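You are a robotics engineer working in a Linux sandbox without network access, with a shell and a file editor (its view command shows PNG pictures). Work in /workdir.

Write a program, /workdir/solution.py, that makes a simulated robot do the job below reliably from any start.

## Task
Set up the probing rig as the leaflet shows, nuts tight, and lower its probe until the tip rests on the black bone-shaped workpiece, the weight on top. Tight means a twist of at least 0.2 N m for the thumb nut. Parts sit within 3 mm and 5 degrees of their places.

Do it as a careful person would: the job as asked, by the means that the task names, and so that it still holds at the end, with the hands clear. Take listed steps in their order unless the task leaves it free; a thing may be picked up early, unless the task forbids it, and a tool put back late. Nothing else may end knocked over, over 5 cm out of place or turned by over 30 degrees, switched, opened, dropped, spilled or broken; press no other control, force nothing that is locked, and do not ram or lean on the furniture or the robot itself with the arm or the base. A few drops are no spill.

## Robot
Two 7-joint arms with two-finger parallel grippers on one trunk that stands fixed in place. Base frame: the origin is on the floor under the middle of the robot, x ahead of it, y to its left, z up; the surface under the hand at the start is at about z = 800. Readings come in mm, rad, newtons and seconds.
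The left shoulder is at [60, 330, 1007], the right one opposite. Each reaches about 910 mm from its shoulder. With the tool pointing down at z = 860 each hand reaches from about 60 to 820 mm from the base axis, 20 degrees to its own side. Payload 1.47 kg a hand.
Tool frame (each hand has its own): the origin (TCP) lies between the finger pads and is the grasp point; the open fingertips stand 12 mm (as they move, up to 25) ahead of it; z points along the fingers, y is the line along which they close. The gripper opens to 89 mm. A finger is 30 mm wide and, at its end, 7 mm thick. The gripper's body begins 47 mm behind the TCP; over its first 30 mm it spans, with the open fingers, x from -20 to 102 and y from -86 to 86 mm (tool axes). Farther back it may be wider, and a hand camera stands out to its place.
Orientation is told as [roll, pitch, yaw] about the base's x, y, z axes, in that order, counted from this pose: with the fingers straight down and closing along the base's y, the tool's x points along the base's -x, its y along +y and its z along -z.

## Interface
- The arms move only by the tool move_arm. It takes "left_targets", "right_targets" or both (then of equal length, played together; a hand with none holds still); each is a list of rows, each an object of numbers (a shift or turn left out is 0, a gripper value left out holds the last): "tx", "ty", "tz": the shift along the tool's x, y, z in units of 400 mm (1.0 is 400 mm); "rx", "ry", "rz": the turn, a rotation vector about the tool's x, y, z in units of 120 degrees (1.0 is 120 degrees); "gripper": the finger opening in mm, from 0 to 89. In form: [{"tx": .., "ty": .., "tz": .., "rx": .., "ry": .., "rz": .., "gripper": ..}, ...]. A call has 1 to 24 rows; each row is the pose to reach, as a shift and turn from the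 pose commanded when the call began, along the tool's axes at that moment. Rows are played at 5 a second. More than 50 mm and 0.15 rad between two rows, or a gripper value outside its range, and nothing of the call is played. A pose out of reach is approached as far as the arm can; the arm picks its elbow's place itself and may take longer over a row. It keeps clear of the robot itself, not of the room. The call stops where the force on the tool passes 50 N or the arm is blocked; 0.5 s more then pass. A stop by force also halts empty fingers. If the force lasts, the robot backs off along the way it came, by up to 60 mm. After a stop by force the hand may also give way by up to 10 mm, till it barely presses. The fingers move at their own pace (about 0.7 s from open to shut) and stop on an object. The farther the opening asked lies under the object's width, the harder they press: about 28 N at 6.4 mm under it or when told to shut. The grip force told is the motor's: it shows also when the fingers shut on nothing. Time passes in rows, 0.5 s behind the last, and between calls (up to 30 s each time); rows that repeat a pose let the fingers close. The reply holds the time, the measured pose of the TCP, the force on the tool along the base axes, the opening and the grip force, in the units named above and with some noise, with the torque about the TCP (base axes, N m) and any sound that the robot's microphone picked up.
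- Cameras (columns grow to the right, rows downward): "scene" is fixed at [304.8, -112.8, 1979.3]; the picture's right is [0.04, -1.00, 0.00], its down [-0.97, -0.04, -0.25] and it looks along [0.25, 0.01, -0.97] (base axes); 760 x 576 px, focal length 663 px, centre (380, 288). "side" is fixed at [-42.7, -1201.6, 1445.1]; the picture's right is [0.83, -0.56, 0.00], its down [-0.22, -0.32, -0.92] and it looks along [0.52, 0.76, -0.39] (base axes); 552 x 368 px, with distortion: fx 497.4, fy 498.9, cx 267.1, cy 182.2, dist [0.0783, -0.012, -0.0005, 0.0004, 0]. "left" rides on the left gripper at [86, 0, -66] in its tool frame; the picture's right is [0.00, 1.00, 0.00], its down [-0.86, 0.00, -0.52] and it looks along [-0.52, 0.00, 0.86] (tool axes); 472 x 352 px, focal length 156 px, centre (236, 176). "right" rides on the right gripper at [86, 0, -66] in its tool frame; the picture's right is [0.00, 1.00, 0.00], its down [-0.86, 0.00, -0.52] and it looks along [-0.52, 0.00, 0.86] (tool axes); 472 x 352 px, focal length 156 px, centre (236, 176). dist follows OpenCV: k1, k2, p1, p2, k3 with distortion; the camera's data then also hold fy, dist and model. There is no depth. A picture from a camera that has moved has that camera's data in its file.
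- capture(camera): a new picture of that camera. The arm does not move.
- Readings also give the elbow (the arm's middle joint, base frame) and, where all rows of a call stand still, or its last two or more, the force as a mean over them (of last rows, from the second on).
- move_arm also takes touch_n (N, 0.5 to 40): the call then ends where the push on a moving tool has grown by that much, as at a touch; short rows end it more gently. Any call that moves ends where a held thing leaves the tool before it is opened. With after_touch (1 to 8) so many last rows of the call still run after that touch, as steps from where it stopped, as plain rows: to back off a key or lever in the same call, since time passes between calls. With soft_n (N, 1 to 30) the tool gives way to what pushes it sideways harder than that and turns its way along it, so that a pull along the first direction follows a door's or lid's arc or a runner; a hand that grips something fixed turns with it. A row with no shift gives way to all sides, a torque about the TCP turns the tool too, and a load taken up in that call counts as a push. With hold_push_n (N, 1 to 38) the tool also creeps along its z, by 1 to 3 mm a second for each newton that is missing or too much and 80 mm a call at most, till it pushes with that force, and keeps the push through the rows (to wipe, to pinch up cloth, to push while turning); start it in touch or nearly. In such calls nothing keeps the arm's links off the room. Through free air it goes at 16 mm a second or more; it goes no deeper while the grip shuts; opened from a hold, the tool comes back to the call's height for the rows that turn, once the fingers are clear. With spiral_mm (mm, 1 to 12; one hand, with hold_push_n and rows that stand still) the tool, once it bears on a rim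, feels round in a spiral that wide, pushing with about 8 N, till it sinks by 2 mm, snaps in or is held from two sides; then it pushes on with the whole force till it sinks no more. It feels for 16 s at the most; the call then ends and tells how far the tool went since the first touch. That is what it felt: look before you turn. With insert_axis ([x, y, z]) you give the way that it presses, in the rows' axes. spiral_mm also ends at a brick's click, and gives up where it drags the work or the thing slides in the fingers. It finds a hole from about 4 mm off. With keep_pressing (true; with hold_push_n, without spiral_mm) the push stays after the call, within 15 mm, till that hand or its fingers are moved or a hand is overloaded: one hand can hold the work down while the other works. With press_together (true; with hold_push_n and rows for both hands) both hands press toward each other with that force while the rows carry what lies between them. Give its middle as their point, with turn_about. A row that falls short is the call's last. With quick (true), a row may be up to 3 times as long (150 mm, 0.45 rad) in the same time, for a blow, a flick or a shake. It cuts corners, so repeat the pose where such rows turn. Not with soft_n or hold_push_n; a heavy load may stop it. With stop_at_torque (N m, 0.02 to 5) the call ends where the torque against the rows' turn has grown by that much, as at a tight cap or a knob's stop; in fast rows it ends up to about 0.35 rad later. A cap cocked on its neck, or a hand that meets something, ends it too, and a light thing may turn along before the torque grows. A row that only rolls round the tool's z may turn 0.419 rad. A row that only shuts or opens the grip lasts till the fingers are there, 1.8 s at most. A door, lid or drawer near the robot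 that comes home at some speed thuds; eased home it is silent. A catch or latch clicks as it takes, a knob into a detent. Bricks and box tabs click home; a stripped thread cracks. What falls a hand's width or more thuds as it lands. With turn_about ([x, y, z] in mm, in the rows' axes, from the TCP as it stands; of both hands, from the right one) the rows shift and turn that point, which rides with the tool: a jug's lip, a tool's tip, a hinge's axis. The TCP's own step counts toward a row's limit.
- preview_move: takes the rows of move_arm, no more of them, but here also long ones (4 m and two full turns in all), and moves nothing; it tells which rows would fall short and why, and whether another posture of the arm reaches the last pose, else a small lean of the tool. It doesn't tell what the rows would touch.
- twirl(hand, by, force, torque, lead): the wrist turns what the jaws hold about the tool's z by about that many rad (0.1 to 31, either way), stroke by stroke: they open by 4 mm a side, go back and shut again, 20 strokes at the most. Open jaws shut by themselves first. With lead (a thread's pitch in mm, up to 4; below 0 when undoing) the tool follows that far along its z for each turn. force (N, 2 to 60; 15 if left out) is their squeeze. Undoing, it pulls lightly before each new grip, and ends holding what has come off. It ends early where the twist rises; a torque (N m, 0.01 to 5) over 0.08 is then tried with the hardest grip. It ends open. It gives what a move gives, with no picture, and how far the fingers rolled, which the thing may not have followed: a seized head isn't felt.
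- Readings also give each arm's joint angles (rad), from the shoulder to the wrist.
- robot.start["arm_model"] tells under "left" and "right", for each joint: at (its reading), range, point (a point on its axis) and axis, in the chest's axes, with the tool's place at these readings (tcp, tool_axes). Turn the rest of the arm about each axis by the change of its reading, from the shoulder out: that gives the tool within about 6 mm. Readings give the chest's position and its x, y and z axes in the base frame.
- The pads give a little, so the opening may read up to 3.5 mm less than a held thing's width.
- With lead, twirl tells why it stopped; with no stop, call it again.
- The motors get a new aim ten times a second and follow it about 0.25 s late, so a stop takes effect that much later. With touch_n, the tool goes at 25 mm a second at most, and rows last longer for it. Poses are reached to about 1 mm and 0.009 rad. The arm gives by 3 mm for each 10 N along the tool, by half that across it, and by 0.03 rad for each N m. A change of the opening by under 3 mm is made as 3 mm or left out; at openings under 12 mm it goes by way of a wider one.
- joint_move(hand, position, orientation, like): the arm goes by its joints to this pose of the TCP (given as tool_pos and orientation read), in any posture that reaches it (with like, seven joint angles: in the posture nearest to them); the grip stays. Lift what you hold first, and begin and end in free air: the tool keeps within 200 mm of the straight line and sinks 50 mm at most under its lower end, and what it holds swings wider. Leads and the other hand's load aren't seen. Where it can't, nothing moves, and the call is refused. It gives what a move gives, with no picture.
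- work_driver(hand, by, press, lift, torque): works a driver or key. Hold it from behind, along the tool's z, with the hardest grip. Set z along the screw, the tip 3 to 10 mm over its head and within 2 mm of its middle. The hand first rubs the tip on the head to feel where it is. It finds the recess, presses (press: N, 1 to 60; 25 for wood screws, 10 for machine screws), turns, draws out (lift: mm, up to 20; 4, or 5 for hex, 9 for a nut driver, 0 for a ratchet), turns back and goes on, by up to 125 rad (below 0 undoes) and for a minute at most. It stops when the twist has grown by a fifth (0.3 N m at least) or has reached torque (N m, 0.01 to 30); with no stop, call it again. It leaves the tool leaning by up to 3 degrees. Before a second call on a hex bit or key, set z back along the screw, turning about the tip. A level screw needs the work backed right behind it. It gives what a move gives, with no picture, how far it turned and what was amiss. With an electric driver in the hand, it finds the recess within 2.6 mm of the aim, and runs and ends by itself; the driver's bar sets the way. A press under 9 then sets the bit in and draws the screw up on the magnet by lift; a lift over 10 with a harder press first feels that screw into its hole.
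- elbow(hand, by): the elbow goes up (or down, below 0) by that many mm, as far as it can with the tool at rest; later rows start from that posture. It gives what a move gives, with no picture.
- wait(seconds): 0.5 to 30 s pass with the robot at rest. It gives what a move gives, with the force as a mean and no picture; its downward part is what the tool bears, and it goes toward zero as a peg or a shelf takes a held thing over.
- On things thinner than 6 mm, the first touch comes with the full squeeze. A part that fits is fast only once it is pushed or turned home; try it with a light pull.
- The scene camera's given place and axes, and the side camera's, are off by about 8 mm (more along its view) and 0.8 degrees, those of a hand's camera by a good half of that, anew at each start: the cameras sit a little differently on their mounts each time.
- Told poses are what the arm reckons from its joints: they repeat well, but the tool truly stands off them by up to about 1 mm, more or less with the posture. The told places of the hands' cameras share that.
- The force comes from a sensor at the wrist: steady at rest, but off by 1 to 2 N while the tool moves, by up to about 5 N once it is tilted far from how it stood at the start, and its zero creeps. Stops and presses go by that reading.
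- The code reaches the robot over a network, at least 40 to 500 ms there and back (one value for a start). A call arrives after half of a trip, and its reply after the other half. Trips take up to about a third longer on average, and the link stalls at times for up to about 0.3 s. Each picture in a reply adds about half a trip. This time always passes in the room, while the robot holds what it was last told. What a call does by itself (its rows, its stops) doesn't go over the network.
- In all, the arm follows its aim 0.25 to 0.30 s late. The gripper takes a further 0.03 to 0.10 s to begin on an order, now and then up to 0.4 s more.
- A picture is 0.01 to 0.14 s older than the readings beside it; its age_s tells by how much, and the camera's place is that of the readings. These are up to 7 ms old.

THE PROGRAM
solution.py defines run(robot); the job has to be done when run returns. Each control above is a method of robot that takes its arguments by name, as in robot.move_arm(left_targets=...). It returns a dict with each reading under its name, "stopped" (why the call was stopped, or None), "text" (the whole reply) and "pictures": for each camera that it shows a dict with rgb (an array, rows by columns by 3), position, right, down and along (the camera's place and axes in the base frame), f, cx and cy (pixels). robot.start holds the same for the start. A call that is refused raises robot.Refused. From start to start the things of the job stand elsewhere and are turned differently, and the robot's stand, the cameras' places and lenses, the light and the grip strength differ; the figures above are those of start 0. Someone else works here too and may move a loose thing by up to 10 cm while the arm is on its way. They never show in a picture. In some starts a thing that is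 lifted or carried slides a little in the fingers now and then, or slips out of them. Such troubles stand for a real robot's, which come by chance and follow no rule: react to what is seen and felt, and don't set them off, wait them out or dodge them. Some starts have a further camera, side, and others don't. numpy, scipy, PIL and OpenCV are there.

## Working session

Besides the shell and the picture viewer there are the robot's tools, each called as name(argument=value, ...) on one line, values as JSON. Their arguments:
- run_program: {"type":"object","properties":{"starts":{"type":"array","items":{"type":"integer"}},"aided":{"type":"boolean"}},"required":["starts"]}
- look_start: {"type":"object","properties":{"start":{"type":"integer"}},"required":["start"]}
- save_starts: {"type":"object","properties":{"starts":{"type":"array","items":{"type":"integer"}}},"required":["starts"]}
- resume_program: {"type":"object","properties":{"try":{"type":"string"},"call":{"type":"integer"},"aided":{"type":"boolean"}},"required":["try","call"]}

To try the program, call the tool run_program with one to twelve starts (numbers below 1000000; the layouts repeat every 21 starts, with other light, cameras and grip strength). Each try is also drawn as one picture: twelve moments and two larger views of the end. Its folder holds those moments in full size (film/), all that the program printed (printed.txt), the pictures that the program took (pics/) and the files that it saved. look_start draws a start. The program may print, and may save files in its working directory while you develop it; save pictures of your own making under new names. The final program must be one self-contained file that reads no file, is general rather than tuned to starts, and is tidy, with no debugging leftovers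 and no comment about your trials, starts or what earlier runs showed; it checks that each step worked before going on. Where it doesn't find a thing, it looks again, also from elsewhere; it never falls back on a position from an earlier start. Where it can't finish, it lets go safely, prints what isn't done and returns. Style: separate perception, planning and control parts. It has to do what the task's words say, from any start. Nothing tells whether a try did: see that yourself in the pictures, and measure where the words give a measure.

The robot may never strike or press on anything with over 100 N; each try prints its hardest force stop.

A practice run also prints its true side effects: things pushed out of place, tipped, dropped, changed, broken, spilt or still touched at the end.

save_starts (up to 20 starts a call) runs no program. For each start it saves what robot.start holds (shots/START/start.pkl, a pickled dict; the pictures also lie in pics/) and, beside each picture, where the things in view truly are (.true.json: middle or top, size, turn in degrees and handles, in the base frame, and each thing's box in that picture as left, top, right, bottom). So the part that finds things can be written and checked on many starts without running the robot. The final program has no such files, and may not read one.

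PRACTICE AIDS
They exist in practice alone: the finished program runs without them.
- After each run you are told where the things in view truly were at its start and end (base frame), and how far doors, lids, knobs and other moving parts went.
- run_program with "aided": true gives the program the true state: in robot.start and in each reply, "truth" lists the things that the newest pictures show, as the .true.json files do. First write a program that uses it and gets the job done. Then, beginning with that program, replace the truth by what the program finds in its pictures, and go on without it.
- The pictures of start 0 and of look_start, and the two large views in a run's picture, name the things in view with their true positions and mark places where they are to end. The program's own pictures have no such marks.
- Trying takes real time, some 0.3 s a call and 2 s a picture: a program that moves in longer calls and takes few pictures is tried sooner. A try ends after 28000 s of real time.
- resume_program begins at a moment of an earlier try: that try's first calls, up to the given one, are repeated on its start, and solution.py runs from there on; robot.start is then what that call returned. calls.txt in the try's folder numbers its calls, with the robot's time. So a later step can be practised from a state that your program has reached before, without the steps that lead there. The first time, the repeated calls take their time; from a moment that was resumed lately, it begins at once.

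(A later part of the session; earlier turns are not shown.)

```bash
cd /workdir && wc -l src/* && cat build.py && cat src/a_geometry.py src/b_shapes.py
```

```text
  186 src/a_geometry.py
  364 src/b_shapes.py
  550 src/c_perception.py
  387 src/d_planning.py
  141 src/e_control.py
  180 src/f_job.py
 1808 total
import glob,sys
src=''.join(open(f).read() for f in sorted(glob.glob('/workdir/src/*.py'))).rstrip()+'\n'
open('/workdir/dev/rig.py','w').write(src)
if len(sys.argv)>1:
    if sys.argv[1]!='final': src+='\n\n'+open(sys.argv[1]).read()
    open('/workdir/solution.py','w').write(src)
"""Sets up the probing rig as its leaflet shows.

The file has five parts: geometry, the shapes of things, perception, planning and control, followed by the job
itself. Lengths are in mm, angles in rad, and poses are 4 x 4 matrices in the robot's base frame.
"""

import functools
import itertools
import warnings
from dataclasses import dataclass

import cv2
import numpy as np
from scipy.optimize import least_squares
from scipy.spatial.transform import Rotation


class Setback(Exception):
    """A step did not work out; the job looks again and makes a new try."""


# ======================================================================================================================
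# Geometry
# ======================================================================================================================

UP = np.array([0.0, 0.0, 1.0])
FINGERS_DOWN = np.diag([-1.0, 1.0, -1.0])


def turn(vector):
    """Rotation matrices for one or many rotation vectors."""
    vector = np.asarray(vector, float)
    return Rotation.from_rotvec(vector.reshape(-1, 3)).as_matrix().reshape(vector.shape[:-1] + (3, 3))


def turn_vector(rotation):
    return Rotation.from_matrix(rotation).as_rotvec()


def about(axis, angle):
    return turn(np.multiply.outer(angle, np.eye(3)["xyz".index(axis)]))


def pose(position=(0.0, 0.0, 0.0), rotation=np.eye(3)):
    position = np.asarray(position, float)
    result = np.zeros(np.broadcast_shapes(position.shape[:-1], rotation.shape[:-2]) + (4, 4))
    result[..., :3, :3], result[..., :3, 3], result[..., 3, 3] = rotation, position, 1.0
    return result


def inverse(frame):
    back = np.swapaxes(frame[..., :3, :3], -1, -2)
    return pose(-np.einsum("...ij,...j->...i", back, frame[..., :3, 3]), back)


def apply(frame, points):
    """Carries a point, or rows of points, out of one or many frames."""
    points = np.asarray(points, float)
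    if points.ndim == 1:
        return frame[..., :3, :3] @ points + frame[..., :3, 3]
    return points @ np.swapaxes(frame[..., :3, :3], -1, -2) + frame[..., None, :3, 3]


def shifted(frame, shift):
    return pose(frame[..., :3, 3] + shift, frame[..., :3, :3])


def raised(frame, height):
    return shifted(frame, np.multiply.outer(height, UP))


def twisted(frame, twist, pivot):
    """The frame after a shift (twist[:3]) and a turn (twist[3:]) about the pivot."""
    spin = turn(twist[..., 3:])
    position = np.einsum("...ij,...j->...i", spin, frame[..., :3, 3] - pivot) + pivot + twist[..., :3]
    return pose(position, spin @ frame[..., :3, :3])


def between(start, end, fraction):
    spin = turn(np.multiply.outer(fraction, turn_vector(end[:3, :3] @ start[:3, :3].T)))
    return pose(start[:3, 3] + np.multiply.outer(fraction, end[:3, 3] - start[:3, 3]), spin @ start[:3, :3])


def gap(first, second):
    """Distance and angle between two poses."""
    return (np.linalg.norm(first[:3, 3] - second[:3, 3]),
            np.linalg.norm(turn_vector(first[:3, :3] @ second[:3, :3].T)))


def unit(vector):
    return vector / (np.linalg.norm(vector, axis=-1, keepdims=True) + 1e-9)


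def tilt(frame):
    return np.arccos(np.clip(frame[..., 2, 2], -1.0, 1.0))


def heading(frame):
    return np.arctan2(frame[..., 1, 0], frame[..., 0, 0])


def swing(source, target):
    """The smallest rotation that takes one unit vector onto another."""
    axis = np.cross(source, target)
    angle = np.arctan2(np.linalg.norm(axis, axis=-1), np.sum(source * target, -1))
    return turn(unit(axis + [1e-7, 0.0, 0.0]) * angle[..., None])


def aligned(frame, direction, pivot=(0.0, 0.0, 0.0)):
    """The frame turned about one of its own points until its z has the given direction."""
    rotation = swing(frame[:3, 2], direction) @ frame[:3, :3]
    return pose(apply(frame, pivot) - rotation @ pivot, rotation)


def tool_rotation(facing, lean=0.0):
    """Fingers down with the camera towards `facing`; a positive lean points them that way and raises the camera."""
    return about("z", facing) @ about("y", -np.asarray(lean)) @ np.diag([1.0, -1.0, -1.0])


def rotation_from_axes(axes):
    return Rotation.from_matrix(np.transpose(axes)).as_matrix()


def rotation_from_reading(angles):
    return Rotation.from_euler("xyz", angles).as_matrix() @ FINGERS_DOWN


def reading_from_rotation(rotation):
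    with warnings.catch_warnings():
        warnings.simplefilter("ignore")
        return Rotation.from_matrix(rotation @ FINGERS_DOWN).as_euler("xyz")


def lattice(*axes):
    return np.stack(np.meshgrid(*axes, indexing="ij"), -1).reshape(-1, len(axes))


def spaced(low, high, step):
    return np.linspace(low, high, int(np.ceil((high - low) / step - 1e-6)) + 1)


def circle(radius, centre=(0.0, 0.0), count=32):
    angles = np.arange(count) * 2 * np.pi / count
    return np.c_[np.cos(angles), np.sin(angles)] * radius + centre


def rectangle(x_low, x_high, y_low, y_high):
    return np.array([[x_low, y_low], [x_high, y_low], [x_high, y_high], [x_low, y_high]], float)


def at_height(points, height):
    return np.c_[points, np.full(len(points), float(height))]


def prism(outline, low, high):
    return np.vstack([at_height(outline, low), at_height(outline, high)])


def walk(loop, step, least=8):
    """Evenly spaced points on a closed polygon, with their directions and their spacing."""
    closed = np.vstack([loop, loop[:1]])
    along = np.r_[0.0, np.cumsum(np.linalg.norm(np.diff(closed, axis=0), axis=1))]
    count = max(least, int(round(along[-1] / step)))

    def point(distance):
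        return np.stack([np.interp(distance % along[-1], along, closed[:, k]) for k in range(2)], -1)

    stations = (np.arange(count) + 0.5) * along[-1] / count
    return point(stations), unit(point(stations + 1.5) - point(stations - 1.5)), along[-1] / count


def blend_outline(strokes, fillet, grow=0.0):
    """Outline of round-ended strokes (start, end, radius) with filleted inner corners, counter-clockwise."""
    scale, half = 5.0, 100.0
    canvas = np.zeros((int(2 * half * scale),) * 2, np.uint8)
    grid = lattice(*[np.arange(len(canvas)) / scale - half] * 2)[:, ::-1]
    for start, end, radius in strokes:
        start, span = np.array(start, float), np.subtract(end, start)
        along = np.clip((grid - start) @ span / max(span @ span, 1e-9), 0.0, 1.0)
        inside = np.linalg.norm(grid - start - along[:, None] * span, axis=1) <= radius + fillet
        canvas |= inside.reshape(canvas.shape)
    depth = cv2.distanceTransform(canvas, cv2.DIST_L2, cv2.DIST_MASK_PRECISE) / scale
    loops, _ = cv2.findContours(np.uint8(depth > fillet - grow), cv2.RETR_EXTERNAL, cv2.CHAIN_APPROX_NONE)
    return loops[0][::-4, 0] / scale - half


# ======================================================================================================================
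# Shapes of the parts, the bench and the hand
# ======================================================================================================================

METAL, DARK, RED, BRASS, BLUE = range(5)


@dataclass
class Marks:
    """What a shape shows to each of N eyes: M edge points with direction and visible length, and K colour spots."""

    points: np.ndarray
    tangents: np.ndarray
    lengths: np.ndarray
    spots: np.ndarray
    spot_weights: np.ndarray
    tones: np.ndarray


@dataclass
class Grip:
    """A line along a part's z on which the pads can close, across the part's y after a turn by `angle`."""

    place: tuple
    angle: float
    width: float
    low: float
    high: float
    most_lean: float
    price: float = 0.0


class Turned:
    """A body of revolution about z with its foot at the origin: sections (low, high, radius, tone) and a ball."""

    printed = False
    round = True
    ELEVATIONS = np.radians(np.arange(-87.5, 88.0, 5.0))

    def __init__(self, name, sections, bore=0.0, ball=None, anchor=None, chamfer=0.0):
        self.name, self.bore, self.ball = name, bore, ball
        self.reversible = len(sections) == 1
        self.sections = [(low + chamfer, high - chamfer, radius - chamfer / 6, tone)
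                         for low, high, radius, tone in sections]
        self.solids = [section[:3] for section in sections]
        self.pieces = [prism(circle(radius, count=16), a, b) for low, high, radius in self.solids
                       for a, b in itertools.pairwise(spaced(low, high, 9.0))]
        if ball:
            centre, radius, _ = ball
            self.solids.append((centre - 0.55 * radius, centre + 0.55 * radius, 0.9 * radius))
            self.pieces.append(np.vstack([at_height(circle(radius * np.cos(a), count=12), centre + radius * np.sin(a))
                                          for a in np.radians([-80, -40, 0, 40, 80])]))
        self.skin = np.unique(np.vstack(self.pieces), axis=0)
        self.height = self.skin[:, 2].max()
        self.radius = max(solid[2] for solid in self.solids)
        self.anchor = np.array([0.0, 0.0, anchor or self.height / 2])
        self.size = max(self.height / 2, self.radius)
        self.cue = max(section[3] for section in sections)
        widest = [solid for solid in self.solids if solid[2] == self.radius]
        self.grips = [Grip((0.0, 0.0), 0.0, 2 * self.radius, widest[0][0], widest[-1][1], 1.75 if self.reversible else np.pi)]
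        self.core = np.vstack([at_height(circle(0.6 * radius, count=4), z) for low, high, radius in self.solids
                               for z in spaced(low + 2.0, high - 2.0, 6.0)])
        views = [self._seen_from(self.anchor + 170.0 * np.array([np.cos(e), 0.0, np.sin(e)]), self.size / 3.5)
                 for e in self.ELEVATIONS]
        self.table = [np.float32([view[k] for view in views]) for k in range(5)]
        self.tones = views[0][5]

    def contains(self, points):
        radii, heights = np.hypot(points[:, 0], points[:, 1]), points[:, 2]
        return np.any([(heights > low) & (heights < high) & (radii < radius) for low, high, radius in self.solids], 0)

    def marks(self, eyes, fine):
        azimuth = np.arctan2(eyes[:, 1], eyes[:, 0])
        reach = np.hypot(eyes[:, 0], eyes[:, 1])
        if fine:
            *arrays, tones = self._seen_from(np.array([reach[0], 0.0, eyes[0, 2]]), 1.8)
            points, tangents, lengths, spots, weights = (array[None] for array in arrays)
        else:
            elevation = np.arctan2(eyes[:, 2] - self.anchor[2], reach)
            index = np.clip((elevation / np.pi + 0.5) * len(self.ELEVATIONS), 0, len(self.ELEVATIONS) - 1).astype(int)
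            points, tangents, lengths, spots, weights = (array[index] for array in self.table)
< truncated lines 304-319 >
...elf.sections for z in (low, high)}):
            add_ring(height, radius)
        if self.bore:
            add_ring(self.sections[-1][1], self.bore, eye[2] > self.height)
            add_ring(0.0, self.bore, eye[2] < 0.0)
        for low, high, radius, tone in self.sections:
            count = max(1, int(round((high - low) / step)))
            heights = low + (np.arange(count) + 0.5) * (high - low) / count
            grazing = np.arccos(min(1.0, radius / max(eye[0], 1e-6)))
            for side in (-1.0, 1.0):
                limb = np.tile([radius * np.cos(grazing), side * radius * np.sin(grazing)], (count, 1))
                edges.append((np.c_[limb, heights], np.tile(UP, (count, 1)),
                              np.full(count, (grazing > 0.3) * (high - low) / count)))
            wall = radius * np.array([[0.87, -0.5], [0.87, 0.5]])
            face = circle(0.75 * radius, count=4)
            spots += [(p, tone, radius * (high - low)) for p in at_height(wall, (low + high) / 2)]
            spots += [(p, tone, radius * radius * 0.8) for p in at_height(face, high if eye[2] > high else low)]
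        if self.ball:
            height, radius, tone = self.ball
            sight = unit(eye - height * UP)
            plane = np.array([[0.0, 1.0, 0.0], np.cross(sight, [0.0, 1.0, 0.0])])
            ring = circle(1.0, count=max(8, 2 * int(np.pi * radius / step)))
            edges.append((height * UP + radius * ring @ plane, (ring[:, ::-1] * [-1, 1]) @ plane,
                          np.full(len(ring), 2 * np.pi * radius / len(ring))))
            spots.append((height * UP + radius * sight, tone, np.pi * radius * radius))
        points, tangents, lengths = (np.concatenate(column) for column in zip(*edges))
        places, tones, areas = (np.array(column) for column in zip(*spots))
        return points, tangents, lengths * self._open(points, eye), places, areas * self._open(places, eye), tones

    def _open(self, points, eye):
        """Which points the body itself does not hide from the eye."""
        rays = eye - points
        rise = np.where(np.abs(rays[:, 2]) < 1e-6, 1e-6, rays[:, 2])
        nearest = -np.sum(points[:, :2] * rays[:, :2], 1) / (np.sum(rays[:, :2] ** 2, 1) + 1e-9)
        hidden = np.zeros(len(points), bool)
        for low, high, radius, *_ in self.sections + self.solids[len(self.sections):]:
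            first, last = np.sort([(low + 0.1 - points[:, 2]) / rise, (high - 0.1 - points[:, 2]) / rise], axis=0)
            closest = points[:, :2] + np.clip(nearest, np.maximum(first, 0.0), last)[:, None] * rays[:, :2]
            hidden |= (last > 0.0) & (np.hypot(*closest.T) < radius - 0.1)
        return ~hidden


class Flat:
    """Outlines drawn up along z from the origin, with round holes (centre, radius) through them."""

    round = False
    cue = DARK

    def __init__(self, name, outlines, height, holes=(), spots=(), tone=METAL, grips=(), reversible=False,
                 printed=False, coarse_step=8.0):
        self.name, self.outlines, self.height, self.holes = name, outlines, height, holes
        self.grips, self.reversible, self.printed = grips, reversible, printed
        corners = np.vstack(outlines)
        self.anchor = np.r_[(corners.min(0) + corners.max(0)) / 2, height / 2]
        self.size = np.ptp(corners, axis=0).max() / 2
        self.spots = at_height(np.reshape(spots, (-1, 2)), height)
        self.tones = np.full(len(self.spots), tone)
        self.core = self.spots - height / 2 * UP
        self.edges = {False: self._edges(coarse_step, False), True: self._edges(2.5, not printed)}
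        rim = np.vstack([walk(outline, 2.5)[0] for outline in outlines])
        self.skin = prism(rim, 0.0, height)
        cuts = spaced(corners[:, 0].min(), corners[:, 0].max(), 8.0)
        self.pieces = [prism(rim[(rim[:, 0] > a - 2.6) & (rim[:, 0] < b + 2.6)], 0.0, height)
                       for a, b in itertools.pairwise(cuts)] if holes else [prism(corners, 0.0, height)]

    def _edges(self, step, with_foot):
        """Rows of point, direction, length and whether the edge lies at the foot."""
        loops = [(outline, self.height) for outline in self.outlines]
        loops += [(circle(radius, centre), self.height) for centre, radius in self.holes]
        loops += [(outline, 0.0) for outline in self.outlines if with_foot]
        rows = []
        for loop, height in loops:
            points, tangents, length = walk(loop, step)
            rows.append(np.c_[at_height(points, height), at_height(tangents, 0.0),
                              np.tile([length, height < self.height], (len(points), 1))])
        return np.float32(np.vstack(rows))

    def contains(self, points):
        outline = np.float32(self.outlines[0])
        return np.array([0.0 < z < self.height and cv2.pointPolygonTest(outline, (x, y), False) > 0
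                         for x, y, z in points.tolist()])

    def marks(self, eyes, fine):
        edges = self.edges[fine]
        points, tangents, lengths, at_foot = edges[:, :3], edges[:, 3:6], edges[:, 6], edges[:, 7] > 0
        if fine:
            lengths = lengths * (~at_foot | (np.sum(np.cross(tangents, UP) * unit(eyes[0] - points), 1) > 0.1))
        return Marks(points[None], tangents[None], lengths * (eyes[:, 2:] > self.height), self.spots[None],
                     np.ones((1, len(self.spots))), self.tones)


BONE_STROKES = [((-40, 0), (-40, 0), 24.0), ((-40, 0), (40, 0), 11.0), ((40, 0), (40, 0), 16.0)]
BOW_SPINE = [(-30.0, 0.0), (-17.4, 10.1), (0.0, 14.9), (17.4, 10.1), (30.0, 0.0)]
BOW_STROKES = [(a, b, 14.5) for a, b in itertools.pairwise(BOW_SPINE)]
BRIDGE_OUTLINE = np.vstack([circle(5.0, corner, 16)[np.arange(4 * k, 4 * k + 5) % 16]
                            for k, corner in enumerate([(112, 12), (-112, 12), (-112, -12), (112, -12)])])

BONE_GRIPS = [Grip((7.5, 0.0), 0.0, 22.0, 0.0, 26.0, 0.45)] + [
    Grip((-40.0, 0.0), angle, 48.0, 0.0, 26.0, 0.55, 2.0) for angle in np.radians([-50, -25, 0, 25, 50])]
BOW_GRIPS = [Grip((0.0, 11.4), 0.0, 36.0, 0.0, 26.0, 0.1)] + [
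    Grip((23.0 * side, 3.0), -0.5 * side, 33.0, 0.0, 26.0, 0.35, 3.0) for side in (-1, 1)]
BRIDGE_GRIPS = [Grip((x, 0.0), 0.0, 34.0, 0.0, 12.0, 0.3, abs(x) / 20) for x in (-20.0, 0.0, 20.0)]

DOWEL = Turned("dowel", [(0, 42, 6.0, METAL)], chamfer=1.5)
ROUND = Turned("round workpiece", [(0, 26, 22.0, DARK)], bore=7.5)
BALL = Turned("datum ball", [(0, 11, 6.0, METAL), (11, 25, 11.0, METAL), (25, 37, 3.5, METAL)], ball=(46, 10.0, METAL))
COLUMN = Turned("column", [(0, 72, 11.0, METAL)], bore=5.0)
NUT = Turned("thumb nut", [(0, 5.5, 7.0, BRASS), (5.5, 16, 13.5, BRASS)], bore=4.0)
BUSH = Turned("guide bush", [(0, 11, 8.0, RED), (11, 25, 14.0, RED)], bore=5.8)
PROBE = Turned("probe", [(10, 85, 5.0, METAL), (85, 101, 11.0, DARK), (101, 107, 21.0, METAL), (107, 127, 21.0, BLUE),
                         (127, 133, 21.0, METAL), (133, 147, 4.0, METAL)], ball=(3, 3.0, RED), anchor=117)
WEIGHT = Turned("weight", [(0, 14, 24.0, DARK)], bore=5.3)
BONE = Flat("bone-shaped workpiece", [blend_outline(BONE_STROKES, 16.0)], 26.0, [((-40, 0), 7.2), ((40, 0), 7.2)],
            [(-56, 0), (-40, 16), (-40, -16), (-22, 0), (-8, 0), (8, 0), (24, 0), (40, 11), (40, -11)], DARK, BONE_GRIPS)
BOW = Flat("bowed workpiece", [blend_outline(BOW_STROKES, 14.0)], 26.0, [((-30, 0), 7.2), ((30, 0), 7.2)],
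           [(-38, -7), (-18, 4), (-18, 18), (0, 8), (0, 22), (18, 4), (18, 18), (38, -7)], DARK, BOW_GRIPS)
BRIDGE = Flat("bridge", [BRIDGE_OUTLINE], 12.0, [((-100, 0), 5.0), ((0, 0), 8.5), ((100, 0), 5.0)],
              [(x, y) for x in (-75, -30, 30, 75) for y in (-9, 9)], METAL, BRIDGE_GRIPS, reversible=True,
              coarse_step=14.0)

# The base's frame has its origin in the middle of its top face.
BASE_THICKNESS, HOLE_DEPTH, STUD_HEIGHT = 18.0, 12.0, 98.0
BONE_PLACE, BOW_PLACE, ROUND_PLACE, BALL_PLACE = (0.0, 40.0), (-62.0, -52.0), (32.0, -45.0), (98.0, -45.0)
DOWEL_PLACES = [(-40.0, 40.0), (40.0, 40.0), (-92.0, -52.0), (-32.0, -52.0), ROUND_PLACE]
STUD_PLACES = [(-100.0, 40.0), (100.0, 40.0)]
BASE_OUTLINE = rectangle(-125, 125, -85, 85)
BASE = Flat("base", [BASE_OUTLINE], BASE_THICKNESS, spots=lattice([-110, -70, 0, 75, 110], [-70, 0, 75]), tone=DARK)
STUD = Turned("stud", [(0, STUD_HEIGHT, 4.0, METAL)])
BASE_PRINT = Flat("base print",
                  [blend_outline(BONE_STROKES, 16.0, 2.0) + BONE_PLACE, circle(24.0, ROUND_PLACE, 64),
                   blend_outline(BOW_STROKES, 14.0, 2.0) + BOW_PLACE],
                  0.0, [(place, 8.0) for place in DOWEL_PLACES + [BALL_PLACE]], printed=True, coarse_step=6.0)


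@dataclass(eq=False)
class Step:
    """A part's place in the base's frame, how far it slides down into that place, how much of it is then out of sight,
    and the earlier parts that it goes onto."""

    shape: object
    place: tuple
    stroke: float
    sunk: float = 0.0
    mates: tuple = ()


def read_leaflet():
    """The base's two studs, and the steps of the leaflet in their order."""
    studs = tuple(Step(STUD, (*place, 0.0), 0.0) for place in STUD_PLACES)
    dowels = [Step(DOWEL, (*place, -HOLE_DEPTH), HOLE_DEPTH, HOLE_DEPTH) for place in DOWEL_PLACES]
    workpieces = [Step(shape, (*place, 0.0), DOWEL.height - HOLE_DEPTH, mates=tuple(mates)) for shape, place, mates
                  in ((ROUND, ROUND_PLACE, dowels[4:]), (BOW, BOW_PLACE, dowels[2:4]), (BONE, BONE_PLACE, dowels[:2]))]
    ball = Step(BALL, (*BALL_PLACE, -11.0), 11.0, 11.0)
    columns = [Step(COLUMN, stud.place, STUD_HEIGHT, mates=(stud,)) for stud in studs]
    bridge = Step(BRIDGE, (*BONE_PLACE, 72.0), STUD_HEIGHT - 72.0, mates=studs)
    nuts = [Step(NUT, (*stud.place[:2], 84.0), STUD_HEIGHT - 84.0, mates=(stud,)) for stud in studs]
    bush = Step(BUSH, (*BONE_PLACE, 73.0), 11.0, 11.0, (bridge,))
    probe = Step(PROBE, (*BONE_PLACE, BONE.height), 98.0 - BONE.height, mates=(bush,))
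    weight = Step(WEIGHT, (*BONE_PLACE, BONE.height + 133.0), 14.0, mates=(probe,))
    return studs, [*dowels, *workpieces, ball, *columns, bridge, *nuts, bush, probe, weight]


STUDS, STEPS = read_leaflet()
TRAY_PARTS = [(BONE, BOW, ROUND, BALL, DOWEL), (PROBE, BRIDGE, WEIGHT, BUSH, NUT, COLUMN)]

# The bench's frame has its origin on the table top, midway between the places of the two trays.
TABLE_LEVEL, TRAY_HEIGHT = 800.0, 6.0
TRAY_PLACES = [(0.0, 300.0), (0.0, -300.0)]
TRAY_OUTLINE = rectangle(-105, 105, -140, 140)
BOARD_OUTLINE = rectangle(135, 435, -143, 307) @ about("z", -0.0215)[:2, :2] + [7.7, -2.5]
TABLE_OUTLINE = rectangle(-380, 450, -625, 760)
TRAY = Flat("tray", [TRAY_OUTLINE], TRAY_HEIGHT, coarse_step=14.0)
BOARD = Flat("breadboard", [BOARD_OUTLINE], 14.5, coarse_step=14.0)
BENCH = Flat("bench", [TRAY_OUTLINE + place for place in TRAY_PLACES] + [BOARD_OUTLINE], TRAY_HEIGHT,
             spots=lattice([160, 200], [-110, 80, 270]), tone=DARK, coarse_step=30.0)
PLATE = Flat("steel plate", [rectangle(-20, 312, 483, 775)], 16.0)
BENCH_CLUTTER = ([prism(rectangle(200, 435, -143, 210), 15.0, 95.0)]
                 + [prism(circle(19.0, (x, 513), 12), 16.0, 34.0) for x in (5, 288)]
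                 + [prism(rectangle(x, x + 8, -590, -158), 0.0, min(300.0, (x - 142) * 1.9)) for x in range(150, 330, 8)])
SOCKET = Turned("socket", [(0, 8, 10.0, METAL)], bore=6.8)
TUBE = Turned("tube", [(0, 42, 9.5, METAL)], bore=6.0)
PEG = Turned("peg", [(0, 12, 4.0, METAL)])
REST = Flat("rest", [rectangle(-22, 22, -5, 5)], 10.0)
TUBE_PLACE = (0.0, 70.0)
TRAY_HOLDERS = [[(SOCKET, (-70.0, y)) for y in range(-108, 109, 54)] + [(SOCKET, (-5.0, 30.0))],
                [(TUBE, TUBE_PLACE), (PEG, (0.0, -40.0)), (PEG, (0.0, -100.0)), (PEG, (-70.0, -15.0)),
                 (REST, (75.0, -65.0)), (REST, (75.0, 65.0))]]

CAMERA_PLACE = np.array([86.0, 0.0, -66.0])


def finger_reach(opening):
    """How far the fingertips stand ahead of the tool's origin."""
    return np.sqrt(55.0 ** 2 - (opening / 2 - 9.0) ** 2) - 30.0


def both_sides(boxes):
    return boxes + [(x, (-y[1], -y[0]), z) for x, y, z in boxes]


def finger_boxes(opening):
    """Pads, finger backs and knuckles as (x, y, z) ranges in the tool's frame."""
    tip, half = finger_reach(opening), opening / 2
    return both_sides([((-15, 15), (half, half + 7), (tip - 12, tip)), ((-15, 15), (half, half + 14), (tip - 50, tip - 12)),
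                       ((-14, 14), (half, half + 26), (tip - 62, tip - 42))])


def housing_boxes(opening):
    """Finger links, gripper body, connector, camera and wrist as (x, y, z) ranges in the tool's frame."""
    return both_sides([((-10, 10), (opening / 2, 56 + 0.37 * opening), (-88, finger_reach(opening) - 58))]) + [
        ((-24, 32), (-54, 54), (-90, -46)), ((-35, 38), (-52, 52), (-160, -90)), ((-60, -25), (-25, 25), (-122, -80)),
        ((72, 114), (-19, 19), (-100, -60)), ((33, 80), (-7, 7), (-130, -88)), ((-42, 42), (-45, 45), (-230, -160))]


def box_skin(boxes, step):
    """Points on the faces of boxes."""
    skins = []
    for box in boxes:
        points = lattice(*[spaced(low, high, step) for low, high in box])
        skins.append(points[np.any((points == np.min(box, 1)) | (points == np.max(box, 1)), axis=1)])
    return np.vstack(skins)


@dataclass(eq=False)
class Part:
    """A part whose pose is known."""

    shape: object
    pose: np.ndarray
    support: float = 1.0

    @property
    def centre(self):
        return apply(self.pose, self.shape.anchor)

    def pieces(self):
        return [apply(self.pose, piece) for piece in self.shape.pieces]


class Terrain:
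    """A height map of convex pieces on the table."""

    CELL, CORNER, SHAPE = 1.5, np.array([100.0, -800.0]), (640, 1120)

    def __init__(self, floor, pieces):
        self.floor = floor
        self.maps = {0.0: np.full(self.SHAPE, floor, np.float32)}
        for piece in sorted(pieces, key=lambda corners: corners[:, 2].max()):
            cells = np.int32(np.rint((piece[:, 1::-1] - self.CORNER[::-1]) / self.CELL * 16))
            cv2.fillConvexPoly(self.maps[0.0], cv2.convexHull(cells), float(piece[:, 2].max()), shift=4)

    def height(self, points, margin=0.0):
        """The greatest height within `margin` of each point."""
        if margin not in self.maps:
            step = min(margin, 7.5)
            self.height(np.zeros((1, 3)), margin - step)
            reach = np.arange(-int(step / self.CELL), int(step / self.CELL) + 1) * self.CELL
            disc = np.uint8(np.hypot(*np.meshgrid(reach, reach)) <= step + 0.3)
            self.maps[margin] = cv2.dilate(self.maps[margin - step], disc)
        row, column = (np.clip((points[..., k] - self.CORNER[k]) / self.CELL + 0.5, 0, self.SHAPE[k] - 1).astype(np.int32)
                       for k in range(2))
        return self.maps[margin].ravel()[row * self.SHAPE[1] + column]

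    def headroom(self, points, margin):
        """How far each set of points stays above everything within `margin` of it."""
        return np.min(points[..., 2] - self.height(points, margin), -1)
```

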